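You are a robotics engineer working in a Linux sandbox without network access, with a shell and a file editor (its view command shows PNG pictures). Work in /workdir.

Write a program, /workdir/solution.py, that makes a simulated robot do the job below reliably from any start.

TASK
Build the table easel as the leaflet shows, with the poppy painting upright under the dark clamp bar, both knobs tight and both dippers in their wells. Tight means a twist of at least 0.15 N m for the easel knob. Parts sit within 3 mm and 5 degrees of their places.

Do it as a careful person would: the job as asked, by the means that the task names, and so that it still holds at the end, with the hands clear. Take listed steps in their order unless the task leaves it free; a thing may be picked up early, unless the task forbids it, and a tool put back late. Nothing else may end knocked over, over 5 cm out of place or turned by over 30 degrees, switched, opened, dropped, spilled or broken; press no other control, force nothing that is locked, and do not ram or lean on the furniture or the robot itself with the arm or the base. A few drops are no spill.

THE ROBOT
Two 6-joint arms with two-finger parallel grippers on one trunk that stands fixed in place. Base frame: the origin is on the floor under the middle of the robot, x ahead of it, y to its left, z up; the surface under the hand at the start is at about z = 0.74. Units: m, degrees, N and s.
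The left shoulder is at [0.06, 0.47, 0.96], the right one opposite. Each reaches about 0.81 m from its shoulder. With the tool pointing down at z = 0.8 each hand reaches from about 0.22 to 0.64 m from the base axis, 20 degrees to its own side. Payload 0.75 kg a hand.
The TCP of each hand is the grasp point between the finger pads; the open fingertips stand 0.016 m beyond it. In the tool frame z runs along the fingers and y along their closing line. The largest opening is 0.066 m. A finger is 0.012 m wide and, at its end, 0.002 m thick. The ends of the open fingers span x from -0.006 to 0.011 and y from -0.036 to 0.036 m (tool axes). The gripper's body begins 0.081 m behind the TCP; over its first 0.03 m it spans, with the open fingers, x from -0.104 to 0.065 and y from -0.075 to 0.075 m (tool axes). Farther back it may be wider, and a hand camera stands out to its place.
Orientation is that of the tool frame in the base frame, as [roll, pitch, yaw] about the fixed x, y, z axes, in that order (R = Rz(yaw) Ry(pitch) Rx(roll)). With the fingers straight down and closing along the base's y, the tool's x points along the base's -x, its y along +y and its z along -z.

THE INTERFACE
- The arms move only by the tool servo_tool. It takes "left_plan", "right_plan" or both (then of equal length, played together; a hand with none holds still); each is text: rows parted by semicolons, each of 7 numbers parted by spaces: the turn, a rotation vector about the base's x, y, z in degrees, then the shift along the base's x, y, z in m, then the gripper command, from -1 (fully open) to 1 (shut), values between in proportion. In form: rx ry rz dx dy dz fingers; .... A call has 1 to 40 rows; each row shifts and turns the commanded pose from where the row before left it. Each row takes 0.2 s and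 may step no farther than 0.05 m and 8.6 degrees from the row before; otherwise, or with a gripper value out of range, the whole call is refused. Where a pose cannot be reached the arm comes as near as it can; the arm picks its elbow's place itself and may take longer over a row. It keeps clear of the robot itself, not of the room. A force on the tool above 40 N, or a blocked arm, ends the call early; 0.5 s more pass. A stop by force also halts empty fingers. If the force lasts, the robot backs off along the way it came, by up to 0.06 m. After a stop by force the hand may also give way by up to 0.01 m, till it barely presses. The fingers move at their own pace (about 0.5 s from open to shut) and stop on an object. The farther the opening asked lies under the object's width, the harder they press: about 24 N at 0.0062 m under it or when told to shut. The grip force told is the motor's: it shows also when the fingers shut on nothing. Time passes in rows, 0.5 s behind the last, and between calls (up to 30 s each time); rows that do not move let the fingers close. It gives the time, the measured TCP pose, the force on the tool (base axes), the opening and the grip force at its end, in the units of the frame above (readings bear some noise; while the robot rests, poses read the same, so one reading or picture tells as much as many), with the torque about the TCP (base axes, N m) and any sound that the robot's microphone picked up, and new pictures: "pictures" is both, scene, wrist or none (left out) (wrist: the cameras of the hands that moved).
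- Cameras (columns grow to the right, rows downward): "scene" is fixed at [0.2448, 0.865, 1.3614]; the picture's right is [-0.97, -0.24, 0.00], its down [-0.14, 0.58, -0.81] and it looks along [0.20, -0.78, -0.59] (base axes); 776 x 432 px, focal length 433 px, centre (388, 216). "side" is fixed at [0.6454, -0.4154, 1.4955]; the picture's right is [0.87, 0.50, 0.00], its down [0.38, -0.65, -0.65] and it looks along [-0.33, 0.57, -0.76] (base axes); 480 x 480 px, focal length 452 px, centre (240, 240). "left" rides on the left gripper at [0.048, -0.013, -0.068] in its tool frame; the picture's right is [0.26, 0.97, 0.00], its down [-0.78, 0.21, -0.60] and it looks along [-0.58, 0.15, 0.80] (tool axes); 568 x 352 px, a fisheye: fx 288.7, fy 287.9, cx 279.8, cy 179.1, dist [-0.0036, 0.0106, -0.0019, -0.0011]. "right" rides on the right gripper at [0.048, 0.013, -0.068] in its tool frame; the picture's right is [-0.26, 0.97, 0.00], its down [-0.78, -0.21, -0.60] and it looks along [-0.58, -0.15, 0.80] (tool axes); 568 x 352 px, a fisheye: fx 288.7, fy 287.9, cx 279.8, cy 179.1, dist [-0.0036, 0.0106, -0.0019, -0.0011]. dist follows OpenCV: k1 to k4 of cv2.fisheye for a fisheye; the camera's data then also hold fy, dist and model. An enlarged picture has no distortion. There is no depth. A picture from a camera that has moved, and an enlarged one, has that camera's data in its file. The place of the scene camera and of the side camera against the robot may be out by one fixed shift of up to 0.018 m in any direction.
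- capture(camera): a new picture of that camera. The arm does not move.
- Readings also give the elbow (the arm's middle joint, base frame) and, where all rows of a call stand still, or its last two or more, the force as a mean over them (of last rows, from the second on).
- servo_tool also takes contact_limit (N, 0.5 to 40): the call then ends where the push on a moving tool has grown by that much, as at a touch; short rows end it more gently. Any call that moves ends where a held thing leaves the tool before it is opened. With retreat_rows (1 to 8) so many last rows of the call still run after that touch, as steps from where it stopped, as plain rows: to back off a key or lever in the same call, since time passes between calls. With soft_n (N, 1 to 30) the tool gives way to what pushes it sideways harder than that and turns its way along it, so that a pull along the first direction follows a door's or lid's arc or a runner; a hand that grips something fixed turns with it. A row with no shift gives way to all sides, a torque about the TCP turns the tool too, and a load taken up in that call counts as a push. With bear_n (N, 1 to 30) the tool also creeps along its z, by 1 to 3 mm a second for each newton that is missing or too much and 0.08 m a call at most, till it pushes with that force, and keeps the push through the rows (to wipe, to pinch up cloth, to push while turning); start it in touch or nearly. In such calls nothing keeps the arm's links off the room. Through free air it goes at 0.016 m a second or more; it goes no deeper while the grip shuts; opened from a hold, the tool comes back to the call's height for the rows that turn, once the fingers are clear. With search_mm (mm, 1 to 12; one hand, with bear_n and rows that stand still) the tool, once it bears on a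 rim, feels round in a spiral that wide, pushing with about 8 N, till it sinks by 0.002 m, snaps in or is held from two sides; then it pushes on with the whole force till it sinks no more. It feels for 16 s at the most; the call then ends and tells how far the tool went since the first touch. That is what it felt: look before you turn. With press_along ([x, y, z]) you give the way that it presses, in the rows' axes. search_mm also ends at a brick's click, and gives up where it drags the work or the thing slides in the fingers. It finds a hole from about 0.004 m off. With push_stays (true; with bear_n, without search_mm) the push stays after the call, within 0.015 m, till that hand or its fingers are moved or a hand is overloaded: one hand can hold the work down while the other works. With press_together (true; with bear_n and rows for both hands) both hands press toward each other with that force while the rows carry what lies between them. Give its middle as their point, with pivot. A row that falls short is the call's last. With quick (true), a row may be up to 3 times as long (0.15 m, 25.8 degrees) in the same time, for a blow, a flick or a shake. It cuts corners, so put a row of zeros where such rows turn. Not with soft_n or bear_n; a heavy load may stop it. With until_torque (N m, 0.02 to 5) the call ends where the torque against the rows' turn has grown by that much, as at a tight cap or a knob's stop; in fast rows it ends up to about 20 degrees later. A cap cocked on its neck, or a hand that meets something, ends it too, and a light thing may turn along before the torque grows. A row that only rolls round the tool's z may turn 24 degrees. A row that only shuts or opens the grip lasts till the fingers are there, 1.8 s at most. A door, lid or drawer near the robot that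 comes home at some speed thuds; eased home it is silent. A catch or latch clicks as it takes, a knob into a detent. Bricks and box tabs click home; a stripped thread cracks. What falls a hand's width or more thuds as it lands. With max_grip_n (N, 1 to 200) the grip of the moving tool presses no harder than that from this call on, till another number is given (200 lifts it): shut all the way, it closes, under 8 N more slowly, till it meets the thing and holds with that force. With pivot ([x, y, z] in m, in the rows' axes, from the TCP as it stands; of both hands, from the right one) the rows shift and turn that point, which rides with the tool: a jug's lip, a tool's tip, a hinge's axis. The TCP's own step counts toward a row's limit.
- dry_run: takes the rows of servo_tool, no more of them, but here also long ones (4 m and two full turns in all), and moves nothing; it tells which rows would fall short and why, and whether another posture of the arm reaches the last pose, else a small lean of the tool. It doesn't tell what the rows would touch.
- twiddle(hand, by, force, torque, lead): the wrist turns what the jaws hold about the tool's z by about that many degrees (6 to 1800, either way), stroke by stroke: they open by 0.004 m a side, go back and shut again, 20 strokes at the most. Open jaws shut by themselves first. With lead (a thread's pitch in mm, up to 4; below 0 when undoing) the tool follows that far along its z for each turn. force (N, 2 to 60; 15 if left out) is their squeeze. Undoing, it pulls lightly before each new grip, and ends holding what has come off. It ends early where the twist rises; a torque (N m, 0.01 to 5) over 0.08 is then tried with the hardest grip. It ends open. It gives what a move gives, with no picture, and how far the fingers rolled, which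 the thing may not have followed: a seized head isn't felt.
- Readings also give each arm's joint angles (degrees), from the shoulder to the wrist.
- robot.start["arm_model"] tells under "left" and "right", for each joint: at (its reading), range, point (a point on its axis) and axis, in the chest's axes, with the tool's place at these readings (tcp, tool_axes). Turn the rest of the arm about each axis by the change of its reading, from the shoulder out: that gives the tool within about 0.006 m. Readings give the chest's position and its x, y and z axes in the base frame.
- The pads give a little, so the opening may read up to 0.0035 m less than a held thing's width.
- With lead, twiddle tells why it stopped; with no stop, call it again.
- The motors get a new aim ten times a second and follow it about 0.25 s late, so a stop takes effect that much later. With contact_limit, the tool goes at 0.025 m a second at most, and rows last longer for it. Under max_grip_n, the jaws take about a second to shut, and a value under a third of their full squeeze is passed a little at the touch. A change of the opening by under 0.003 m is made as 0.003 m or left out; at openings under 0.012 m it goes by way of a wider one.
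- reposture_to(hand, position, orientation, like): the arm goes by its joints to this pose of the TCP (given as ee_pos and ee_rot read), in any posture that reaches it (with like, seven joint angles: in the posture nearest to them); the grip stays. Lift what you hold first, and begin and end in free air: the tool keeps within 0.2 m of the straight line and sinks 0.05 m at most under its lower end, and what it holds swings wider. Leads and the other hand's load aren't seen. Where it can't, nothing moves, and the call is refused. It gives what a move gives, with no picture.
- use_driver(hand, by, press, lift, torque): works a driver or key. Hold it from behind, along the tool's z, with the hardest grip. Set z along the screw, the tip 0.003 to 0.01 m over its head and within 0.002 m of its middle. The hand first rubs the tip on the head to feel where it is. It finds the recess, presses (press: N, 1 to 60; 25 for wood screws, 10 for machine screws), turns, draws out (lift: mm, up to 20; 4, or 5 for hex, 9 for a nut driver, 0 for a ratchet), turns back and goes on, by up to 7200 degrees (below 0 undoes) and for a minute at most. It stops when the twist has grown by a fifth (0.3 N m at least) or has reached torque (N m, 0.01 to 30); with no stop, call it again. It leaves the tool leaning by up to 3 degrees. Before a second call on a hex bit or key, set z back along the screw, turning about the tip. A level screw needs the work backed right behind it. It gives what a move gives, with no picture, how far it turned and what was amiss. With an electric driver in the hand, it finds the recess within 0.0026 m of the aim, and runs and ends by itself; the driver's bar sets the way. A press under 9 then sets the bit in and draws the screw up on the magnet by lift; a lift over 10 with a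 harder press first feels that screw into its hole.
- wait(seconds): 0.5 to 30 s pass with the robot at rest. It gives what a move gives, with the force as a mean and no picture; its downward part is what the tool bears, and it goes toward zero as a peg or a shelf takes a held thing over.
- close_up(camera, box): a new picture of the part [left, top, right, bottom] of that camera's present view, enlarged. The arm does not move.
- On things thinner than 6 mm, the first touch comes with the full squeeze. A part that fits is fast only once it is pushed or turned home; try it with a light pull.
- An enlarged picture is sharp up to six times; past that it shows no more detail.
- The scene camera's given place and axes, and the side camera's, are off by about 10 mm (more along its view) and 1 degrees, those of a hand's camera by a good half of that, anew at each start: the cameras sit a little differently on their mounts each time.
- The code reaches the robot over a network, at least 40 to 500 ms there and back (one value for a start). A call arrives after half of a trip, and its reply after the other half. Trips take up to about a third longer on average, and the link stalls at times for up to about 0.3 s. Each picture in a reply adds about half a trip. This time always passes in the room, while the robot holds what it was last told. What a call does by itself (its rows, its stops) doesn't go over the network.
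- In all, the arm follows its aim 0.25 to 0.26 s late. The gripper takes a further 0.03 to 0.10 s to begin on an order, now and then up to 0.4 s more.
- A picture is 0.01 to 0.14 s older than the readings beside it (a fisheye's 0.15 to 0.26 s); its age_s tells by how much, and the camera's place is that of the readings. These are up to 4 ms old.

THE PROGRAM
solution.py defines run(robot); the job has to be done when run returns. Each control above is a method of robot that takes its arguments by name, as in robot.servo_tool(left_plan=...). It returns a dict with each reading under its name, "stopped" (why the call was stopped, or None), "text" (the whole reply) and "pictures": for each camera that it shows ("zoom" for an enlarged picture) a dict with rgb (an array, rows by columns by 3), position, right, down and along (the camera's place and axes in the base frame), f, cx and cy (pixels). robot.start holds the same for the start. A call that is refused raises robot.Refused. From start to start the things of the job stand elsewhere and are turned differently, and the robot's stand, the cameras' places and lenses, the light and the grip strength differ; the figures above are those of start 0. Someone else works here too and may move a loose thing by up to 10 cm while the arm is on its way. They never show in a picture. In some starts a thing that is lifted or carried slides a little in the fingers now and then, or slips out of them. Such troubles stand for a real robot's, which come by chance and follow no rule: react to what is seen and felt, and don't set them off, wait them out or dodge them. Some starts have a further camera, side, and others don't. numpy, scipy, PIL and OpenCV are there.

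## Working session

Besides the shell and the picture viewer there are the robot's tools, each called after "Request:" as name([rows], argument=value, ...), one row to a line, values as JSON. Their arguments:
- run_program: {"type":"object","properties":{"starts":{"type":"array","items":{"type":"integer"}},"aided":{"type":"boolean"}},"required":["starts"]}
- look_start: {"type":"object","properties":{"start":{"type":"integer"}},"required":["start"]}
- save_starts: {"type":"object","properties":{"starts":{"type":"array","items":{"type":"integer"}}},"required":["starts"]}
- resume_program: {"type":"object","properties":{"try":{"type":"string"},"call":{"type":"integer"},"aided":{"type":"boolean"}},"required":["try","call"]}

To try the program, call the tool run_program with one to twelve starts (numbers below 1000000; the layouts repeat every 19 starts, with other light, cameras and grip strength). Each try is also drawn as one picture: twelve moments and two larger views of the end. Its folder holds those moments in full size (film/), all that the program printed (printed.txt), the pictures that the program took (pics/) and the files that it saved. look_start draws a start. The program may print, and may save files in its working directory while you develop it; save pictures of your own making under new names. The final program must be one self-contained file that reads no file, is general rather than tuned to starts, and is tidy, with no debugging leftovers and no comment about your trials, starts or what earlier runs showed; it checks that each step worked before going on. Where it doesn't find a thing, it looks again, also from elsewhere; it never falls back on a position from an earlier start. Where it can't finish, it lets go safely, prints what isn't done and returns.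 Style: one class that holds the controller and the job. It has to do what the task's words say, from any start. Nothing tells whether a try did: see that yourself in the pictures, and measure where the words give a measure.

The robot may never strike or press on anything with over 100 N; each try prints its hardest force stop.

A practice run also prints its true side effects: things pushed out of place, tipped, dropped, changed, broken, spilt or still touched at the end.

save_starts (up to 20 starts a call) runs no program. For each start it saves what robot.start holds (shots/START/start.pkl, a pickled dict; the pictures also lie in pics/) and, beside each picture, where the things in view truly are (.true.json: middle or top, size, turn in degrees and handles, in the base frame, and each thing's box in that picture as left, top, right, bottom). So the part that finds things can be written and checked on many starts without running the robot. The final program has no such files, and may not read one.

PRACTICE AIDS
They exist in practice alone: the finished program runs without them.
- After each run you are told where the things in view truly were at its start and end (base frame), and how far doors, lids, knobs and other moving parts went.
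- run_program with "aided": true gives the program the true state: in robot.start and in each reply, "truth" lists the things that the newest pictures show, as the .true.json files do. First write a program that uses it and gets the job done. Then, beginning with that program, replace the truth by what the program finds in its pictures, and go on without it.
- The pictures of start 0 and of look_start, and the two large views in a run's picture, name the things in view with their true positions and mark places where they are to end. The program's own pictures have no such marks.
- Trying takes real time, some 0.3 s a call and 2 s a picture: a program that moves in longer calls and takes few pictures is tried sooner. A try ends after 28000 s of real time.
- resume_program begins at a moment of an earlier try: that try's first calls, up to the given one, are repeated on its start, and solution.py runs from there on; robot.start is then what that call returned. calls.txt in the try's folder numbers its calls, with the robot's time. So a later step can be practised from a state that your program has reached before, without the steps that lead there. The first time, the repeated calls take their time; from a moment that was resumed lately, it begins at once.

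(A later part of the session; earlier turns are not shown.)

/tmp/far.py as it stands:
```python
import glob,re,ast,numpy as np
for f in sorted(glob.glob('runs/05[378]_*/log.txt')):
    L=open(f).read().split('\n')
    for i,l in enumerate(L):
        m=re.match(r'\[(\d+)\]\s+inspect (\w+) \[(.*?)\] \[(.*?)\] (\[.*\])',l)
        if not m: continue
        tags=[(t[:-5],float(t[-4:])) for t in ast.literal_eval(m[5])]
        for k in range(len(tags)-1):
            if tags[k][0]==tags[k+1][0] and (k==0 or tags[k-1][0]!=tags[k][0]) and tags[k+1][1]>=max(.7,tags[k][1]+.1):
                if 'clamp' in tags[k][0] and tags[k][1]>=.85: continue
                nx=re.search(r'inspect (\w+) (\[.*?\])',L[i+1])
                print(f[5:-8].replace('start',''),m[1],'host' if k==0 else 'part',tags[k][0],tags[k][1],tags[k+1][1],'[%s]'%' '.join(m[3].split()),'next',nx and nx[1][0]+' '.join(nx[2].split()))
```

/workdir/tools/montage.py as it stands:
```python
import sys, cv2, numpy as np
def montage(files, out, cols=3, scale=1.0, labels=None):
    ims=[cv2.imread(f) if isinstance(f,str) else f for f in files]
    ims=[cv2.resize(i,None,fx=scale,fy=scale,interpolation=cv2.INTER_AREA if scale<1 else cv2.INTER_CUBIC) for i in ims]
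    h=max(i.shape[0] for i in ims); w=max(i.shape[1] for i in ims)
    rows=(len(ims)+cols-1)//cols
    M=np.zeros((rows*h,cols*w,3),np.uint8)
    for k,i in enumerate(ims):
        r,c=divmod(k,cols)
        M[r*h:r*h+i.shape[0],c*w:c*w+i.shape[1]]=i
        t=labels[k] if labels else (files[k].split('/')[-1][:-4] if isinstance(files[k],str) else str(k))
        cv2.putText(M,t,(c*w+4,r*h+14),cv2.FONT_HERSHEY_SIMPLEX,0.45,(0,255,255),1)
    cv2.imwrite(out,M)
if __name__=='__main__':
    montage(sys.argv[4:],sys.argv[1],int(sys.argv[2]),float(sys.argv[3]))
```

```bash
cd /workdir; python3 /tmp/far.py | cut -c1-150; cat dev/aid.py | head -120
```

```text
057_116 277 part ledge 0.73 0.96 [-1.5 -2.9 -10.2] next T[ 0.5 0.8 -0.1]
057_117 326 part post 2 0.79 0.95 [-0.8 1.8 -4.2] next T[ 0.4 -2.2 3. ]
057_117 612 part clamp bar 0.25 0.74 [-0.2 -0.1 -1.2] next F[ 0.2 0.5 -1.3]
057_121 463 part painting 0.69 0.8 [-1.8 -1.2 0.8] next T[-0.9 0.1 -1.6]
057_121 760 part knob 2 0.76 0.89 [3.3 1.3 -1.3] next T[-2.3 -0.6 1.1]
057_121 937 part knob 1 0.67 0.91 [-1. -0.2 -0.1] next T[ 0.5 -0.7 0.2]
057_121 1052 part dipper 1 0.79 0.9 [-0.6 -0.8 -3.8] next T[2.8 0.6 1.7]
057_121 1058 part dipper 1 0.82 0.93 [-0.8 0.6 1.] next T[-0.5 -0.6 -0.2]
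057_123 505 part clamp bar 0.78 0.92 [0. -0.5 -0.9] next None
057_123 608 part knob 2 0.61 0.83 [-2.4 0.2 0.2] next None
057_125 278 host post 1 0.71 0.84 [2.8 -1.2 0.] next T[-1.8 -0.4 1. ]
057_125 803 part knob 2 0.82 0.97 [-1.4 2.4 -1.5] next T[ 0.1 -0.7 1. ]
057_125 832 part knob 2 0.76 0.88 [0.7 1.5 2.9] next None
057_125 1140 part dipper 2 0.78 0.97 [1.6 -1.2 -4.1] next T[-4.2 1. 2.1]
057_125 1149 part dipper 2 0.67 0.9 [3.8 0.3 1.] next None
057_126 684 part knob 2 0.61 0.97 [2.4 0.7 0.] next T[-1.2 -0.6 -0.3]
057_126 863 part knob 1 0.73 1.0 [0.8 -2.4 -1.7] next T[-1.6 2.7 -0.2]
057_127 619 part knob 2 0.77 0.95 [-0.7 -1.5 0.9] next None
057_130 142 part post 1 0.73 0.88 [-0.8 -1.4 -3.8] next T[-0.1 0.9 -2.1]
057_130 956 host clamp bar 0.8 0.9 [-0.4 0.5 0.4] next None
057_131 513 part clamp bar 0.57 1.0 [5.1 -1. -2.5] next None
058_137 400 part painting 0.76 0.87 [3.5 -1.4 -0.3] next T[-3.1 1.2 -2.6]
058_137 511 part clamp bar 0.78 0.96 [-0.3 -0.4 -0.6] next T[-0. 0.4 0.5]
058_138 566 part clamp bar 0.71 1.0 [1.1 0.3 -1.7] next T[ 0.2 -0.7 0.9]
058_138 575 part clamp bar 0.77 0.92 [0.6 0.3 -0.1] next T[-0.7 -0.1 0.6]
058_138 1188 part dipper 1 0.81 0.94 [-0.3 2.1 0.3] next T[ 1.4 -1.5 -1.5]
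058_139 357 part painting 0.76 0.86 [-0.6 17.3 -0.6] next F[ 0.3 0.3 -1.5]
058_139 363 part painting 0.62 0.74 [0. -0.2 -0.4] next T[ -6.7 -21.2 1.4]
058_139 369 part painting 0.55 0.8 [7.3 6.2 -6.4] next None
058_139 896 part knob 2 0.66 0.88 [0.5 -1.6 1.4] next T[-0.1 0. 0.2]
058_141 429 part painting 0.75 0.92 [-1.9 5.5 0.1] next T[ 1.1 -3. 3.6]
058_141 432 part painting 0.81 0.97 [1.1 -3. 3.6] next None
058_141 805 part knob 2 0.65 0.87 [1.2 0.1 2.1] next T[-2.3 -0.8 -2.9]
058_141 808 part knob 2 0.71 0.82 [-2.3 -0.8 -2.9] next T[1.5 0.8 2.1]
058_141 814 part knob 2 0.62 0.89 [-2.2 0.6 -4.] next T[ 2.1 -0.3 2.8]
058_141 1043 part dipper 2 0.83 0.93 [1.5 1.1 -0.] next T[-0.4 -0.4 -0.6]
058_141 1108 part dipper 1 0.77 0.96 [-1.9 0.2 -5.1] next T[3.9 0.6 6.5]
058_141 1111 part dipper 1 0.82 1.0 [3.9 0.6 6.5] next T[-0.5 -0.1 -1.5]
058_144 357 part painting 0.32 0.76 [-4.2 6. 16.4] next T[ 0.7 -14.8 -9. ]
058_144 360 part painting 0.43 1.0 [0.7 -14.8 -9.] next None
058_144 1048 part dipper 2 0.71 1.0 [1.8 -0.4 -4.8] next T[-3.7 -1.5 5.1]
058_144 1051 part dipper 2 0.71 0.87 [-3.7 -1.5 5.1] next T[2.6 2.1 1.7]
058_144 1054 part dipper 2 0.8 0.97 [2.6 2.1 1.7] next T[-2.4 -0.2 -2.8]
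058_148 463 part painting 0.77 0.9 [-0. 1.9 1.] next T[-0.7 -0.9 0.7]
058_151 932 part dipper 1 0.8 0.9 [2.3 1.6 -0.6] next T[-1.1 -0.7 -0.5]
import pickle,sys,time,os,glob
os.environ.setdefault('OMP_NUM_THREADS','1'); os.environ.setdefault('OPENBLAS_NUM_THREADS','1')
from easel import *
np.set_printoptions(suppress=True,precision=2,linewidth=200)
cv2.setNumThreads(1)
def load(f): return pickle.load(open(f,'rb'))
def truth_poses(truth):
    out={};n={}
    for t in truth:
        m=t['name']
        if 'centre' not in t or 'size' not in t: continue
        c=np.array(t['centre'])*1000; fl=lambda z,*o: shift(c[0],c[1],z)@turn(Z,t.get('yaw',0))@shift(*o)
        if 'base' in m: k,T='base',fl(740)
        elif 'board' in m: k,T=('right board' if t['size'][2]>.03 else 'left board'),fl(740)
        elif 'post' in m: k,T='post',fl(c[2])@turn(X,-90)@shift(z=-130)
        elif 'head' in m: k,T='head rail',fl(c[2]-7)
        elif 'ledge' in m: k,T='ledge',fl(c[2]-11,0,7,0)
        elif 'clamp' in m: k,T='clamp bar',fl(c[2])@turn(X,-t['tilt'])@shift(0,4,-6.3)
        elif 'knob' in m: k,T='knob',fl(c[2]-9)
        elif 'dipper' in m: k,T='dipper',fl(c[2]-20)
        elif 'poppy' in m: k,T='painting',fl(c[2]-75)
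        else: continue
        n[k]=n.get(k,0)+1
        out[k+(' %d'%n[k] if k in('post','knob','dipper') else '')]=(k,T)
    return out
def seed_truth(b,truth,noise=0):
    for name,(k,T) in truth_poses(truth).items():
        d=spread([0,0,2],[5,5,0]) if 'board' in k or k=='base' else spread([2,1,1],[4,.3,4],(0,0,130)) [[1,0,2,3,4,5]][:,[1,0,2,3,4,5]]*0+spread([.2,1.5,.3],[4,.3,4],(0,0,130)) if k=='post' else spread([6 if k=='clamp bar' else .5,.3,2],[4,4,.4+2*(k=='clamp bar')])
        if noise: T=T@twist(b.random.multivariate_normal(np.zeros(6),d)*noise)
        b.add(name,'table',inverse(b.place('table'))@T,d,k)
def draw(b,v,names,scale=1.):
    im=cv2.resize(cv2.cvtColor(v.picture['rgb'],cv2.COLOR_RGB2BGR),None,fx=scale,fy=scale,interpolation=cv2.INTER_CUBIC)
    for n in names:
        l=b.outline_in(v,n)
        if not len(l.uv): continue
        off,st=edges_across(v,l,4); hit=(st*np.exp(-.5*(off/np.maximum(.25*l.scale,.8)[:,None])**2)).max(1)>.2
        for u,h in zip(l.uv,hit): cv2.circle(im,tuple(int(x) for x in (u*scale-.5)*16),20,(0,220,0) if h else (0,0,255),-1,cv2.LINE_AA,4)
    return im
sys.path.insert(0,'/workdir/tools')
from montage import montage
COL=[(255,0,0),(0,160,0),(0,0,255),(200,0,200),(0,160,200),(0,0,0)]
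def plot(series,xl,yl,w=250,h=220,title='',gx=1,gy=.5,lines=False):
    im=np.full((h,w,3),255,np.uint8); f=lambda x,y:(int((x-xl[0])/(xl[1]-xl[0])*w),int(h-(y-yl[0])/(yl[1]-yl[0])*h))
    for x in np.arange(np.ceil(xl[0]/gx),xl[1]/gx)*gx: cv2.line(im,f(x,yl[0]),f(x,yl[1]),(220,)*3 if x else (150,)*3)
    for y in np.arange(np.ceil(yl[0]/gy),yl[1]/gy)*gy: cv2.line(im,f(xl[0],y),f(xl[1],y),(220,)*3 if y else (150,)*3)
    for k,(xs,ys) in enumerate(series):
        p=[f(x,y) for x,y in zip(xs,ys)]
        for a in p: cv2.circle(im,a,2,COL[k%6],-1)
        if lines and p: cv2.polylines(im,[np.array(p)],False,COL[k%6])
    cv2.putText(im,title,(3,12),0,.4,(0,0,0)); cv2.rectangle(im,(0,0),(w-1,h-1),(0,0,0)); return im
class Counter:
    def __init__(s,robot,n=0): s.true=[]; s.r=robot; s.n=n; s.start=robot.start; s.Refused=robot.Refused
    def __getattr__(s,k):
        f=getattr(s.r,k)
        def g(**kw):
            r=f(**kw); s.n+=1; s.true=r.pop('truth',None) or s.true
            odd=[l for l in r['text'].split('\n') if (':' not in l[:22] and 'joints allow' not in l and 'hardest press' not in l or 'as far as' in l or 'sound' in l or 'hear' in l) and k in('servo_tool','wait')]
            if r.get('stopped') or 'as far as' in r['text'] or 'leant' in r['text'] or any(w in r['text'] for w in('thud','crack','click','sound')): print('  !! call',s.n,k,r.get('stopped'),[l for l in odd if l!=r.get('stopped')])
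            return r
        return g
class Debug(EaselBuilder):
    keep=True
    def __init__(s,robot,ckpt=None):
        if ckpt:
            s.__dict__.update(load(ckpt)); s.robot=Counter(robot,s.calls); s.note(robot.start)
            for a in s.arms.values(): a.marks=getattr(a,'marks',None); a.skewed=getattr(a,'skewed',None); a.made_good=np.zeros(6); a.force=getattr(a,'force',200)
        else: super().__init__(Counter(robot))
        s.cur=None
    def checkpoint(s,tag):
        s.flush(); s.calls=s.robot.n; d={k:v for k,v in s.__dict__.items() if k not in('robot','reply','cur','record')}
        pickle.dump(d,open(f'ck_{tag}.pk','wb')); print(f'== {tag} call {s.calls} t={s.reply["time_s"]:.0f} cpu={time.process_time():.0f}')
    def flush(s):
        if s.cur and s.keep:
            v,im,tags=s.cur
            for i,t in enumerate(tags): cv2.putText(im,t,(3,26+12*i),0,.4,(0,0,255))
            cv2.imwrite('v%04d_%s.jpg'%(v.n,v.camera),im)
        s.cur=None
    def view(s,camera,picture):
        s.flush(); v=super().view(camera,picture); v.n=s.robot.n; s.cur=(v,cv2.cvtColor(picture['rgb'],cv2.COLOR_RGB2BGR),[]); return v
    def align(s,v,name,*a,**k):
        r=super().align(v,name,*a,**k)
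        if s.cur and s.cur[0] is v and r is not None and s.keep:
            s.cur[2].append('%s %.2f'%(name,r)); l=s.outline_in(v,name)
            for u in l.uv: cv2.circle(s.cur[1],tuple(int(x) for x in (u-.5)*16),16,(0,220,0) if r>=.6 else (0,0,255),-1,cv2.LINE_AA,4)
        return r
    def truth(s,*words):
        r=s.robot.capture(camera='scene')
        for t in r.get('truth',[]):
            if any(w in t['name'] for w in words): print('   truth',{k:v for k,v in t.items() if k!='size'})
def sd(C): return np.sqrt(np.diag(C))
def offline(ck):
    b=Debug.__new__(Debug); b.__dict__.update(load(ck)); b.cur=None; b.keep=False; return b
```

```bash
cd /workdir; cat /tmp/s.py; grep -n -A60 "STEP 1[45]" runs/058_start143/log.txt | cut -c1-190 | head -90
```

```text
import sys; sys.path.insert(0,'/workdir/dev')
from aid import *
d,a,b=sys.argv[1],int(sys.argv[2]),int(sys.argv[3])
for r in np.loadtxt(f'/workdir/runs/{d}/sends.txt'):
    if a<=r[0]<=b:
        aim0,read0,aim1,read1,gone=r[6:].reshape(5,6); lo,hi=dead_band(HANDS[int(r[1])],read1)
        print(int(r[0]),int(r[2]),'rows',int(r[5]),'daim',(aim1-aim0)[:5],'want',gone[:5],'got',(read1-read0)[:5],'lag',(aim1-read1)[:3],'band',lo[1:3],hi[1:3])
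243:[949] STEP 14 fitting the dipper
244-[949] pick dipper 2 right skew 0 merit 2.85 [ 4.  1. 36.] [-0.17 -0.04 -0.98]
245-[961]   closed [-0.   0.1 -0.  -0.4 -0.4 -0.1] [ 0.3  0.6  0.  -0.4  0.3 -0.1] 40.3 24.0 marks 20
246-[964]   load kept [ 0.3  0.6  0.  -0.4  0.3 -0.1] blur 2.1 40.3
247-[968]   load kept [ 0.3  0.6  0.  -0.4  0.3 -0.1] blur 2.5 40.3
248-[970]   load kept [ 0.3  0.6  0.  -0.4  0.3 -0.1] blur 2.8 40.3
249-[972]   peer True [ 2.5 -1.7 -0.2] [1.96 2.45 1.74 1.75 1.23 1.1 ] ['base 0.83', 'base 0.81', 'ledge 0.79']
250-[975]   inspect True [-0.5  0.7 -0.6] [0.54 0.31 0.88] ['ledge 0.85', 'base 1.00', 'dipper 2 0.87']
251-[977]   load kept [ 1.2  0.1  0.2 -0.5  0.2 -0.3] blur 1.4 40.3
252-[979]   peer True [-0.1  0.  -0.2] [0.59 0.73 1.75 0.63 0.38 0.89] ['base 0.85', 'ledge 0.71']
253-[994]       came 19 [-0.1 -0.1 -0.3  0.2 -0.1  0.4]
254-[995]       slid 10 [ 0.   0.  -0.2  0.1 -0.  -0. ] [-6.0, -4.2, 0.3]
255-[996]       slid 4 [ 0.3  0.3 -0.  -1.6  0.7 -2.2] [-7.3, -6.8, 0.9]
256-[998]   load kept [ 1.2  0.1  0.2 -0.6  0.2 -0.3] blur 1.6 40.3
257-[999]       slid -1 [ 0.3  0.3  0.  -1.4  0.6  0.4] [-4.2, -3.5, 2.7]
258-[1001]   load kept [ 1.2  0.1  0.2 -0.6  0.2 -0.3] blur 1.9 40.3
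259-[1002]       slid -3 [ 0.   0.3 -0.1 -1.1  0.7  0.7] [-9.5, -8.8, 2.7]
260-[1002]   lowered [ 0.   0.3 -0.1 -1.1  0.7 -2.3] [-9.5, -8.8, 2.7]
261-[1009]   inspect True [ 0.   0.3 -0.4] [0.39 0.32 0.36] ['base 0.91', 'ledge 0.89', 'dipper 2 0.97']
262-[1009]   seated True [ 0.1 -0.2  0.   0.   0.3 -0.4] | true z post 896 dipp 769 post 896 dipp 769 ledg 815 pain 893 clam 971 head 1011 knob 1026 knob 1026 LAT -0.3
263-== s14 call 1009 t=2151 cpu=135
264:[1009] STEP 15 fitting the dipper
265-[1009] pick dipper 1 right skew 0 merit 2.99 [-1. -3. 37.] [ 0. -0. -1.]
266-[1025]   closed [-0.  -0.2 -0.2 -0.  -0.5 -0.7] [ 0.5  0.5  0.  -0.5 -0.   0.1] 41.0 24.1 marks 31
267-[1028]   load kept [ 0.5  0.5  0.  -0.5 -0.   0.1] blur 1.3 41.0
268-[1032]   load kept [ 0.5  0.5  0.  -0.5 -0.   0.1] blur 1.5 41.0
269-[1034]   load kept [ 0.5  0.5  0.  -0.5 -0.   0.1] blur 1.6 41.0
270-[1036]   peer True [0.5 0.1 0.1] [1.12 1.   1.74 0.68 0.86 0.82] ['base 0.91', 'ledge 1.00']
271-[1039]   inspect False [ 0.7  0.7 -0.6] [0.68 0.86 0.81] ['base 0.89', 'ledge 0.91', 'dipper 1 0.42', 'dipper 1 0.42']
272-[1042]   inspect False [ 0.   0.2 -0.4] [0.68 0.86 0.81] ['base 0.90', 'ledge 0.94', 'dipper 1 0.42', 'dipper 1 0.42']
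273-[1045]   inspect True [-0.2 -0.4  1.2] [0.46 0.29 0.48] ['base 0.91', 'ledge 0.98', 'dipper 1 0.81', 'dipper 1 0.81']
274-[1047]   load kept [ 0.2 -0.2  0.  -0.2 -0.2 -1.1] blur 1.1 41.0
275-[1049]   peer True [ 0.1  0.1 -0.1] [0.55 0.66 1.75 0.46 0.33 0.48] ['base 0.93', 'ledge 1.00']
276-[1074]   lowered [ 0.2  0.2  0.1 -2.3  1.  11.8] [-7.7, -6.8, 1.1]
277-Setback: the dipper 1 could not be lined up
278-[1078]    seek load True 0.44 near 0.32 [ -0. -45.  -0.   2.   0.   0.]
279-[1090] search []
280-[1090] searched; lost set()
281-[1095]   load meas [  0.3 -45.2   0.3  -1.6  -0.4   1.7] blur 1.4 41.0
282-[1097]   load kept [  0.3 -45.2   0.3  -1.6  -0.4   1.7] blur 1.5 41.0
283-[1099]   peer True [-0.1 -0.1  0.2] [1.   1.26 1.77 0.74 0.59 0.91] ['base 0.84', 'base 0.82', 'ledge 1.00']
284-[1102]   inspect False [-0.2 -0.4  1.5] [0.74 0.6  0.91] ['base 0.83', 'base 0.86', 'ledge 0.85', 'dipper 1 0.35', 'dipper 1 0.37']
285-[1105]   inspect False [ 0.4 -0.5  1.7] [0.74 0.6  0.91] ['base 0.91', 'ledge 0.95', 'dipper 1 0.52', 'dipper 1 0.52']
286-[1108]   inspect False [ 0.2 -0.6  0.6] [0.74 0.6  0.91] ['base 0.83', 'base 0.88', 'ledge 0.84', 'dipper 1 0.31', 'dipper 1 0.31']
287-[1111]   inspect False [ 0.2 -0.2  1.1] [0.75 0.6  0.91] ['base 0.91', 'ledge 0.93', 'dipper 1 0.35', 'dipper 1 0.30']
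288-[1114]   inspect False [ 0.3 -0.4  0.7] [0.75 0.6  0.91] ['base 0.83', 'base 0.82', 'ledge 0.96', 'dipper 1 0.31', 'dipper 1 0.31']
289-[1117]   inspect False [ 0.1 -0.3  0.7] [0.75 0.6  0.91] ['base 0.92', 'ledge 0.86', 'dipper 1 0.41', 'dipper 1 0.41']
290-[1119]   load kept [  0.3 -45.2   0.3  -1.6  -0.4   1.7] blur 1.6 41.0
291-[1121]   peer True [0.2 0.1 0.1] [1.02 1.28 1.78 0.75 0.59 0.92] ['base 0.83', 'base 0.81', 'ledge 1.00']
292-[1131]       came 14 [-0.1 -0.1  0.2  0.4  0.1  0.7]
293-[1132]       slid 10 [-0.1  0.2  0.  -0.8 -0.2  0.5] [1.7, -0.5, 3.1]
294-[1133]       slid 4 [-0.1 -0.  -0.2  0.3 -0.2  0.2] [-6.0, -2.8, 3.0]
295-[1135]   load kept [  0.3 -45.3   0.3  -1.6  -0.4   1.7] blur 1.6 41.0
296-[1136]       slid -1 [-0.3 -0.6 -0.   2.  -0.5  5.6] [-6.9, -5.3, 8.6]
297-[1138]   load MOVED [  0.1 -43.8   0.2  -0.7  -0.4   1. ] blur 2.1 41.0
298-[1139]       slid -0 [ 0.3 -0.5 -0.2  1.1 -1.2  4.8] [-7.4, -6.5, 11.0]
299-[1140]       slid -4 [-0.2 -1.2  0.   4.4 -1.3  9.6] [-8.9, -5.3, 12.6]
300-[1141]       slid 30 [ 0.5  0.5 -0.3 -2.5  2.  -5. ] [4.5, 1.9, -5.8]
301-[1141]   lowered [ 0.5  0.5 -0.3 -2.5  2.  25. ] [4.5, 1.9, -5.8]
302-Setback: the dipper 1 caught on its way down
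303-[1147]    seek load True 0.34 near 0.25 [  0. -48.  -0.  12.   0.  10.]
304-[1159] search []
305-[1159] searched; lost set()
306-Setback: the grip on the dipper 1 cannot be changed for one that seats it
307-[1164]    seek load False 0.35 near 0.35 [0. 0. 0. 0. 0. 0.]
308-[1176] search []
309-[1176] searched; lost set()
310-Setback: the grip on the dipper 1 cannot be changed for one that seats it
311-[1181]    seek load False 0.34 near 0.34 [0. 0. 0. 0. 0. 0.]
312-[1193] search []
313-[1193] searched; lost set()
314-Setback: the grip on the dipper 1 cannot be changed for one that seats it
315-[1198]    seek load False 0.36 near 0.36 [0. 0. 0. 0. 0. 0.]
316-[1210] search []
317-[1210] searched; lost set()
318-Setback: the grip on the dipper 1 cannot be changed for one that seats it
319-== s15 call 1210 t=2492 cpu=158
320-NOT DONE fitting the dipper
321-[1211] set down [ 342. -357.  763.] 79
322-[1224]    seek load True 0.67 near 0.47 [ -0.  87.   0. -10.   0.   6.]
323-[1224]   load meas [ 0.2 -4.1  0.1  1.1  0.  -4.4] blur 1.1 40.5
```

```bash
cd /workdir; for k in 136 137 138 139 140 141 142 143 144 145 148 151; do echo "-- $k"; sed -n '/STEP 9/,/STEP 10/p' runs/058_start$k/log.txt | grep -E "came|slid|lowered|seated|refit|etback" | sed -E 's/ +/ /g; s/\| true z.*(LAT.*)/\1/' | cut -c1-110; done
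```

```text
-- 136
[455] came 12 [-0.1 -0.2 0.2 -0.1 0.4 0.2]
[456] slid 8 [ 0.1 -0. -0.3 -1. 0.8 -1. ] [-1.1, -0.9, 1.1]
[457] slid -1 [-0.2 0.1 -0.4 -1.8 -1. 1.8] [0.0, -3.4, 11.4]
[463] lowered [ 0.4 -0.3 -0.2 -1. 0.6 0.3] [0.4, -0.7, 9.8]
[470] seated True [-0. -0.1 0. -1. 0.1 1.2] LAT -0.8
-- 137
[430] came 27 [ 0.1 0. -0.1 -0.8 0.5 -0.9]
[431] slid 8 [ 0. -0.1 -0. -0.2 0.4 -0.3] [0.8, 2.2, 2.7]
[432] slid -1 [-0.2 -0.3 0. 0.5 -0.4 1.5] [1.1, 3.0, 8.0]
[439] lowered [-1.7 -0.3 0. 0.2 -3.5 -0.8] [-0.2, 2.9, 5.9]
[446] seated True [ 0.8 0.1 0.1 0.3 -0.2 -0.1] LAT 0.1
-- 138
[464] came 17 [-0. -0.1 0.1 0.3 0.6 0.2]
[465] slid 8 [ 0.4 0.4 0.1 -1.8 1.6 -3.4] [-1.9, 1.8, 0.4]
[466] slid -1 [ 0.1 0.1 0.1 -0.6 0.1 1.3] [1.2, -1.3, 6.0]
[472] lowered [ 0.1 0.1 0.1 -0.6 -0. 0.3] [0.1, -0.5, 9.2]
[479] seated True [ 0.1 -0. 0. 0.1 -0. 1.3] LAT -1.0
-- 139
[377] came 8 [ 0.3 -0.2 0.3 0.6 0. -0.5]
[378] slid 8 [ 0.1 -0.3 -0.1 1.8 0.8 -3.3] [1.8, 1.8, 1.2]
[379] slid -1 [ 0.2 0.2 0.3 -0.1 -0.4 0. ] [1.6, 0.5, 2.2]
[386] slid 2 [ 0.2 0. -0.4 5.3 3.5 4.3] [-6.7, -11.5, 5.6]
[387] slid 28 [-0.4 -0.4 0.2 1.3 -1.4 -5. ] [-2.4, -3.3, -6.0]
[387] lowered [-0.4 -0.4 0.2 1.3 -1.4 23. ] [-2.4, -3.3, -6.0]
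Setback: the painting caught on its way down
[465] came 14 [-0.1 -0.3 0.1 0.4 0. 1. ]
[466] slid 8 [ 0.1 -0.1 -0.3 0.8 -0.7 0.7] [-5.2, 1.0, 2.3]
[467] slid -1 [-0. -0.5 -0.3 0.2 -1.1 4.4] [0.0, 2.0, 6.0]
[470] slid -2 [-0.2 -0.6 -0.2 0.4 -0.6 5. ] [-1.1, 1.6, 5.8]
[470] lowered [-0.2 -0.6 -0.2 0.4 -0.6 3.5] [-1.1, 1.6, 5.8]
[489] seated True [-0.6 0.3 0.2 -2.2 0. 0.7] LAT -1.7
-- 140
[411] came 12 [ 0.1 -0.2 0.2 -0.2 0.1 1.1]
[412] slid 8 [ 0. 0.5 -0.1 -1.6 -0.3 -2.2] [1.2, 0.9, 2.6]
[413] slid -1 [ 0.2 0.3 -0.1 -1.4 0.5 1.8] [5.4, 10.2, 0.7]
[419] lowered [ 0.4 0.3 -0.1 -1.4 1. 0.4] [4.4, 8.0, 1.2]
[429] seated True [-0.2 -0.1 -0.1 -1.4 0.6 0.6] LAT -1.2
-- 141
[408] came 13 [ 0.1 -0. -0.1 -0.3 -0.2 -0.1]
[409] slid 8 [-0.2 0.1 -0.2 -1. -0.5 -5.5] [1.4, 7.2, 1.5]
[410] slid -1 [-0. 0.1 -0.1 -1.6 -0.4 2.6] [0.9, 4.6, -1.0]
[413] slid -2 [ 0.3 -0.2 -0.2 1.2 0.4 1.2] [1.7, 3.6, 2.3]
[413] lowered [ 0.3 -0.2 -0.2 1.2 0.4 -0.8] [1.7, 3.6, 2.3]
[432] seated False [ 2.4 -1.8 -1.1 0.9 2.7 4.3] LAT 2.1
[432] refit painting
[453] slid 28 [ 0.8 -0.2 -0. 1.3 3.7 -5.9] [6.2, -7.1, -2.0]
Setback: the painting did not sit right
[502] came 11 [ 0.1 0.1 -0.1 0.2 0.5 -0.9]
[503] slid 8 [-0.1 -0.3 0.1 2.6 0.2 -0.7] [2.2, -1.7, 3.3]
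[504] slid -1 [-0.2 -0.3 0.1 2.4 -0.1 2.7] [0.3, 2.2, 5.2]
[510] lowered [ 0.1 -0.2 -0. 2.1 0.6 0.6] [0.9, 2.7, 5.1]
[520] seated True [-0.1 0. -0.1 2.2 0.1 0.7] LAT 3.4
-- 142
[363] came 8 [-0. -0. 0.3 -0.6 -0.2 0.4]
[364] slid 8 [ 0. -0. -0.1 -0.7 0.8 -0.5] [0.5, -0.7, 2.7]
[365] slid -1 [-0.1 -0.1 -0.2 -0.4 -0.4 1. ] [2.7, -0.5, 9.5]
[367] lowered [-0.1 -0.2 -0.2 -0.1 -0.6 -0.1] [1.9, -0.9, 11.8]
[377] seated True [-0.5 0. 0. -1. 0.2 1.3] LAT -2.0
-- 143
[368] came 11 [ 0.1 -0.2 -0.3 0.1 -0.5 1. ]
[369] slid 8 [-0. -0. -0.2 -0.7 -0.2 -0.4] [1.0, 1.9, 2.8]
[370] slid -1 [-0. -0.1 -0.1 -0.5 -0.3 2.1] [-0.1, 1.7, 3.7]
[376] lowered [ 0.2 0.3 -0.1 -1.3 0.3 0.4] [-0.7, 0.9, 7.3]
[383] seated True [-0.2 0. 0.1 -0.1 0.1 -1.3] LAT -0.5
-- 144
[368] came 8 [ 0.1 -0. -0.1 -0.2 0.4 0.3]
[369] slid 8 [ 0. -0.1 -0.1 0.5 0.1 -4.2] [-1.7, -1.0, 1.1]
[370] slid -1 [-0.1 0.3 -0. -1.1 0.2 1.8] [0.3, -1.4, 9.2]
[373] slid -2 [-0.1 0.4 0. -1.7 0.2 2.8] [0.2, -1.9, 9.4]
[373] lowered [-0.1 0.4 0. -1.7 0.2 0.8] [0.2, -1.9, 9.4]
[383] seated True [-0.4 0. -0.2 -1.1 0.3 0.8] LAT -2.0
-- 145
[383] came 13 [ 0.1 0.1 -0.1 -0.1 0.1 -2.6]
[384] slid 8 [ 0.1 0.1 -0.1 0.2 0.3 0.5] [3.4, 5.6, 0.1]
[385] slid -1 [-0.1 -0.3 0.1 1.4 -0.5 1.5] [0.0, 3.9, 13.0]
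[391] lowered [0.3 0.2 0.1 0.2 0.5 0.5] [0.2, 2.4, 11.6]
[404] seated True [-0.2 -0. 0.1 0.9 0.7 0.2] LAT 1.3
-- 148
[444] came 24 [-0. 0.1 -0.1 -1.3 0.2 -4.8]
[445] slid 8 [ 0.1 0.4 -0.1 -3.6 1.2 -1.6] [-4.2, -6.3, -3.4]
[446] slid -1 [ 0.3 0.2 0.1 -2. 0.9 1.2] [3.2, 4.4, 8.2]
[450] lowered [ 0.2 -0.1 0.1 -1.5 0.7 0.3] [2.4, 4.3, 8.1]
[469] seated False [ 0.3 0. 0.1 -1.7 1.6 3. ] LAT -0.1
[469] refit painting
[484] slid -2 [-0.2 -0.9 0.1 4.8 1.1 5.4] [-5.9, -8.1, 0.6]
Setback: the painting did not sit right
[522] seated True [-1. -0. 0.1 -1.2 -1.5 0.7] LAT -0.5
-- 151
[394] came 12 [-0.2 -0.1 -0.1 0.2 -0.4 -1.7]
[395] slid 8 [-0.4 0.2 -0. -1.2 -0.9 0.7] [1.4, 0.9, 2.3]
[396] slid -1 [-0.3 0.4 0. -1.9 -0.4 1.8] [1.4, -0.6, 5.5]
[399] slid -2 [-0.1 0.5 -0.1 -2.5 -0.1 3.1] [6.4, 8.4, 1.9]
[399] lowered [-0.1 0.5 -0.1 -2.5 -0.1 1.1] [6.4, 8.4, 1.9]
[418] seated True [-0.4 0.3 -0.2 -2. -0.1 0.1] LAT -2.1
```

```bash
cd /workdir; for f in runs/05[0378]_*/log.txt runs/044_*/log.txt; do awk -v f=$(basename $(dirname $f)) '/STEP/{st=$3" "$6" "$7} /seek load/{print f, st, $0; n=2; next} n>0 && /load /{print "        ->",$0; n=0}' $f; done | sed -E 's/ +/ /g' | cut -c1-130 | grep -A1 "True" | grep -v '^--' | head -70; echo; cat runs/05[0378]_*/log.txt | grep "seek load False" | awk '{print $5}' | sort | tr '\n' ' '
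```

```text
053_start100 15 dipper [1251] seek load True 0.38 near 0.28 [-0. 45. 0. -5. 0. -1.]
053_start100 15 dipper [1273] seek load True 0.60 near 0.43 [ 0. -57. -0. 3. 0. 6.]
 -> [1273] load meas [ 0.2 -10.5 0. -0.3 0.1 -0.3] blur 2.3 41.0
053_start103 15 dipper [957] seek load True 0.57 near 0.47 [ -0. 27. 0. -13. -0. 7.]
 -> [974] load meas [ -0.1 34.8 0.1 -11.3 0.4 6.5] blur 0.9 40.7
053_start78 9 painting [388] seek load True 0.36 near 0.24 [ 0. 33. -0. -9. -0. 3.]
 -> [414] load meas [ -1. 24.3 -3.7 -11.6 4.8 11.5] blur 10.9 3.1
053_start90 9 painting [368] seek load True 0.28 near 0.22 [ -0. -63. 0. -1. 0. 12.]
 -> [372] load meas [ -9.6 -55.8 -6.2 -9.3 -1.5 13.8] blur 3.3 3.1
053_start90 9 painting [501] seek load True 0.26 near 0.11 [ 0. 90. -0. -15. -0. 6.]
 -> [503] load meas [-9.4 35.2 2.4 3.2 0.9 17.1] blur 16.5 3.1
053_start90 9 painting [549] seek load True 0.31 near 0.18 [ -0. 84. -0. -15. -0. 15.]
053_start90 9 painting [576] seek load False 0.21 near 0.10 [ 0. 0. 0. 0. -0. -0.]
053_start90 9 painting [592] seek load True 0.33 near 0.00 [-0. 84. 0. 5. -0. 15.]
 -> [596] load meas [ -1.9 -156.2 -13.1 18.7 0.9 14.5] blur 15.1 3.1
057_start125 14 dipper [1045] seek load True 0.39 near 0.29 [ -0. 45. 0. -15. -0. 9.]
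057_start125 14 dipper [1071] seek load True 0.66 near 0.50 [ 0. -48. -0. 17. 0. 5.]
 -> [1071] load meas [-0.5 -7.3 -0.2 1.7 0.1 1. ] blur 1.5 40.3
057_start130 9 painting [379] seek load True 0.51 near 0.24 [ -0. 30. -0. -14. -0. -2.]
 -> [405] load meas [-0.1 15.1 0.7 2.8 1.1 16.8] blur 3.7 3.0
058_start137 13 knob [780] seek load True 0.51 near 0.42 [ 0. 60. 0. -0. 0. 17.]
058_start137 13 knob [799] seek load False 0.50 near 0.47 [ 0. 0. 0. 0. 0. -0.]
058_start137 13 knob [844] seek load True 0.51 near 0.45 [-0. 9. 0. -6. 0. 6.]
 -> [844] load meas [ -1.9 57.8 2. -11.5 -1.3 14.2] blur 6.0 26.6
058_start137 13 knob [1022] seek load True 0.43 near 0.38 [ -0. -21. 0. 8. 0. -1.]
 -> [1022] load meas [-2.2 36.8 1.6 -7.7 -1.3 8.6] blur 6.0 26.6
058_start143 15 dipper [1078] seek load True 0.44 near 0.32 [ -0. -45. -0. 2. 0. 0.]
 -> [1095] load meas [ 0.3 -45.2 0.3 -1.6 -0.4 1.7] blur 1.4 41.0
058_start143 15 dipper [1147] seek load True 0.34 near 0.25 [ 0. -48. -0. 12. 0. 10.]
058_start143 15 dipper [1164] seek load False 0.35 near 0.35 [0. 0. 0. 0. 0. 0.]
058_start143 15 dipper [1224] seek load True 0.67 near 0.47 [ -0. 87. 0. -10. 0. 6.]
 -> [1224] load meas [ 0.2 -4.1 0.1 1.1 0. -4.4] blur 1.1 40.5

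0.16 0.18 0.21 0.21 0.22 0.24 0.24 0.26 0.26 0.27 0.27 0.28 0.28 0.29 0.29 0.29 0.29 0.30 0.30 0.31 0.31 0.32 0.32 0.32 0.33 0.33 0.34 0.34 0.35 0.35 0.36 0.36 0.36 0.37 0.37 0.37 0.38 0.38 0.38 0.38 0.38 0.38 0.39 0.39 0.39 0.39 0.39 0.39 0.39 0.40 0.40 0.42 0.42 0.42 0.42 0.42 0.43 0.43 0.43 0.44 0.44 0.44 0.44 0.44 0.44 0.44 0.45 0.45 0.45 0.46 0.46 0.46 0.46 0.47 0.47 0.48 0.48 0.49 0.49 0.49 0.49 0.49 0.49 0.49 0.50 0.50 0.50 0.50 0.50 0.50 0.50 0.51 0.51 0.51 0.52 0.52 0.52 0.52 0.52 0.53 0.54 0.54 0.54 0.54 0.54 0.54 0.55 0.55 0.55 0.55 0.55 0.55 0.55 0.55 0.55 0.56 0.56 0.56 0.57 0.57 0.57 0.60 0.61 0.62 0.62 0.62 0.62 0.62 0.63 0.63 0.64 0.64 0.66 0.67 0.67 0.68 0.70 basename: extra operand ‘runs/044_start59’
Try 'basename --help' for more information.
awk: fatal: cannot open file `runs/044_*/log.txt' for reading: No such file or directory
```

```bash
cd /workdir; python3 /tmp/s.py 058_start143 1050 1074 | cut -c1-200; sed -n 1,200p src/10_geometry.py | grep -n -A22 "def dead_band"
```

```text
1050 0 rows 2 daim [-0.73  0.    0.87  1.26 -1.36] want [-0.55  0.    0.67  0.92 -1.01] got [-0.62  0.04  0.53  1.03 -1.09] lag [-0.08 -0.55  0.24] band [-2.05 -0.7 ] [0.  0.1]
1051 0 rows 3 daim [ 0.3   0.83  0.26 -0.35 -0.36] want [ 0.08  0.28  0.26 -0.1  -0.36] got [ 0.03  0.59  0.06 -0.01 -0.14] lag [ 0.19 -0.31  0.3 ] band [-2.05 -0.7 ] [0.  0.1]
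1052 0 rows 1 daim [ 0.05  0.02  0.31 -0.09 -0.66] want [ 0.04  0.02  0.31 -0.1  -0.66] got [ 0.11  0.04  0.16 -0.14 -0.51] lag [ 0.09 -0.33  0.25] band [-2.05 -0.7 ] [0.  0.1]
1053 0 rows 2 daim [-0.3   0.6   0.24  0.05 -0.52] want [-0.07  0.26  0.24  0.05 -0.52] got [ 0.04  0.32  0.79 -0.04 -1.07] lag [-0.25 -0.05 -0.45] band [-2.04 -0.7 ] [0.  0.1]
1054 0 rows 1 daim [-0.1   0.24 -0.73  0.19  0.24] want [-0.1   0.19 -0.49  0.09  0.24] got [-0.18  0.27 -0.28  0.08  0.28] lag [-0.07 -0.08 -0.9 ] band [-2.04 -0.7 ] [0.  0.1]
1055 0 rows 6 daim [ 0.07 -3.23 -0.59  0.    1.57] want [ 0.07 -1.26 -0.59  0.    1.52] got [-0.1  -0.56 -0.8   0.13  1.48] lag [ 0.1  -2.75 -0.49] band [-2.05 -0.7 ] [0.  0.1]
1056 0 rows 2 daim [ 0.22 -0.39  0.92 -0.23 -0.85] want [ 0.17 -0.39  0.33 -0.12 -0.39] got [ 0.24 -0.48  0.25 -0.34 -0.24] lag [ 0.08 -1.95  0.18] band [-2.04 -0.7 ] [0.  0.1]
1057 0 rows 3 daim [-0.29  2.38  0.19  0.24 -0.6 ] want [-0.06  0.43  0.19  0.22 -0.59] got [-0.08 -0.02  0.5   0.02 -0.93] lag [-0.13  0.45 -0.21] band [-2.04 -0.7 ] [0.  0.1]
1058 0 rows 3 daim [ 0.02  0.74 -0.71  0.2  -0.04] want [ 0.02  0.73 -0.22  0.2  -0.04] got [-0.01  0.53 -0.01  0.32 -0.21] lag [-0.1   0.21 -0.91] band [-2.04 -0.7 ] [0.  0.1]
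1059 0 rows 3 daim [ 0.03  0.45 -0.14 -0.24 -0.59] want [ 0.03  0.45 -0.15 -0.12 -0.14] got [-0.02  0.14 -0.11  0.07 -0.66] lag [-0.05  0.31 -0.73] band [-2.04 -0.7 ] [0.  0.1]
1060 0 rows 5 daim [ 0.04 -2.92 -0.42 -0.2   2.09] want [ 0.04 -0.87 -0.41 -0.19  2.09] got [-0.05  0.03 -0.44 -0.28  1.97] lag [ 0.04 -2.95 -0.68] band [-2.05 -0.7 ] [0.  0.1]
1061 0 rows 3 daim [ 0.2  -0.59  0.92  0.25 -0.78] want [ 0.09 -0.59  0.14  0.09 -0.33] got [ 0.16 -0.58  0.07 -0.02 -0.11] lag [ 0.08 -2.05  0.17] band [-2.04 -0.7 ] [0.  0.1]
1062 0 rows 3 daim [-0.29  2.37  0.18  0.11 -0.66] want [-0.06  0.32  0.18  0.11 -0.66] got [-0.12  0.01  0.06  0.11 -0.5 ] lag [-0.09  0.32  0.22] band [-2.04 -0.7 ] [0.  0.1]
1063 0 rows 3 daim [ 0.3   0.6   0.21  0.   -0.53] want [ 0.05  0.6   0.21  0.   -0.53] got [ 0.12  0.05  0.71 -0.01 -1.17] lag [ 0.09  0.55 -0.4 ] band [-2.04 -0.7 ] [0.  0.1]
1064 0 rows 2 daim [-0.3   0.79 -0.74  0.01  0.33] want [-0.06  0.79 -0.44  0.01  0.34] got [-0.06  0.94 -0.2   0.01  0.27] lag [-0.15 -0.15 -0.94] band [-2.04 -0.7 ] [0.  0.1]
1065 0 rows 7 daim [ 0.   -3.38 -0.62 -0.01  1.63] want [-0.01 -1.34 -0.62 -0.    1.63] got [-0.15 -0.73 -0.5   0.12  1.63] lag [ 0.   -2.65 -0.82] band [-2.04 -0.7 ] [0.  0.1]
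1066 0 rows 3 daim [ 0.3  -0.28  0.   -0.23 -0.89] want [ 0.15 -0.28  0.   -0.13 -0.44] got [ 0.11 -0.37 -0.1  -0.21 -0.63] lag [ 0.19 -1.95 -0.6 ] band [-2.04 -0.7 ] [0.  0.1]
1067 0 rows 3 daim [ 0.04  2.37  0.91  0.24 -0.44] want [ 0.04  0.42  0.21  0.09 -0.25] got [ 0.19 -0.03  0.82  0.17 -1.07] lag [ 0.    0.45 -0.51] band [-2.04 -0.7 ] [0.  0.1]
1068 0 rows 2 daim [-0.3   0.74 -0.71 -0.24  0.44] want [-0.15  0.74 -0.52 -0.08  0.45] got [-0.2   0.29 -0.2   0.2   0.51] lag [-0.1   0.45 -1.02] band [-2.04 -0.7 ] [0.  0.1]
1069 0 rows 2 daim [ 0.05  0.69 -0.26 -0.28 -0.76] want [ 0.05  0.69 -0.26 -0.27 -0.38] got [-0.04  0.96 -0.74 -0.23 -0.3 ] lag [-0.01 -0.27 -0.22] band [-2.05 -0.7 ] [0.  0.1]
1070 0 rows 6 daim [ 0.24 -3.5   0.42 -0.05  1.94] want [ 0.09 -1.46  0.1  -0.05  1.49] got [ 0.09 -0.67 -0.05 -0.24  1.69] lag [ 0.14 -2.83  0.25] band [-2.05 -0.7 ] [0.  0.1]
1071 0 rows 3 daim [ 0.   -0.47  0.27  0.24 -1.09] want [-0.01 -0.46  0.27  0.19 -0.64] got [ 0.14 -0.47 -0.03 -0.03 -0.52] lag [ 0.   -2.04  0.4 ] band [-2.05 -0.7 ] [0.  0.1]
1072 0 rows 3 daim [-0.29  2.38  0.41  0.22 -0.56] want [-0.15  0.34  0.41  0.22 -0.56] got [-0.21 -0.04  0.41  0.08 -0.67] lag [-0.08  0.38  0.1 ] band [-2.04 -0.7 ] [0.  0.1]
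1073 0 rows 3 daim [ 0.3   0.67  0.09  0.14 -0.38] want [ 0.07  0.67  0.09  0.14 -0.27] got [ 0.02  0.04  0.69  0.22 -0.82] lag [ 0.2   0.63 -0.5 ] band [-2.04 -0.7 ] [0.  0.1]
1074 0 rows 2 daim [ 0.05  0.87 -0.74 -0.24  0.24] want [ 0.05  0.87 -0.54 -0.08  0.24] got [ 0.03  0.79 -0.02  0.03  0.11] lag [ 0.17  0.08 -1.22] band [-2.04 -0.7 ] [0.  0.1]
147:def dead_band(hand, q):
148-    """How far the aim of each joint must lie from it before friction lets it move back, and forth."""
149-    reach = np.hypot(*links(hand, q)[2][:2, 3])
150-    return -np.array([.15, .7 + .0026 * reach, .7, .12, .35, .1]), np.array([.15, 0, .1, .12, .1, .1])
151-
152-
153-def read_pose(reply, hand):
154-    rotation = Rotation.from_euler('xyz', reply[hand + '_ee_rot'], degrees=True).as_matrix()
155-    return pose(rotation, np.multiply(reply[hand + '_ee_pos'], 1000))
156-
157-
158-def read_joints(reply, hand):
159-    """The joint angles of a reply, refined by its tool pose."""
160-    q = np.delete(np.array(reply[hand + '_joint angles'], float), 2)
161-    tool = links(hand, q)[3]
162-    weight = np.array([1, 1, 1, .5, .5, .5])
163-    J = adjoint(inverse(tool)) @ joint_twists(hand, q) * weight[:, None]
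164-    miss = untwist(inverse(SHOULDER[hand] @ tool) @ read_pose(reply, hand)) * weight
165-    return q + np.linalg.solve(J.T @ J + np.eye(6), J.T @ miss)
166-
167-
```

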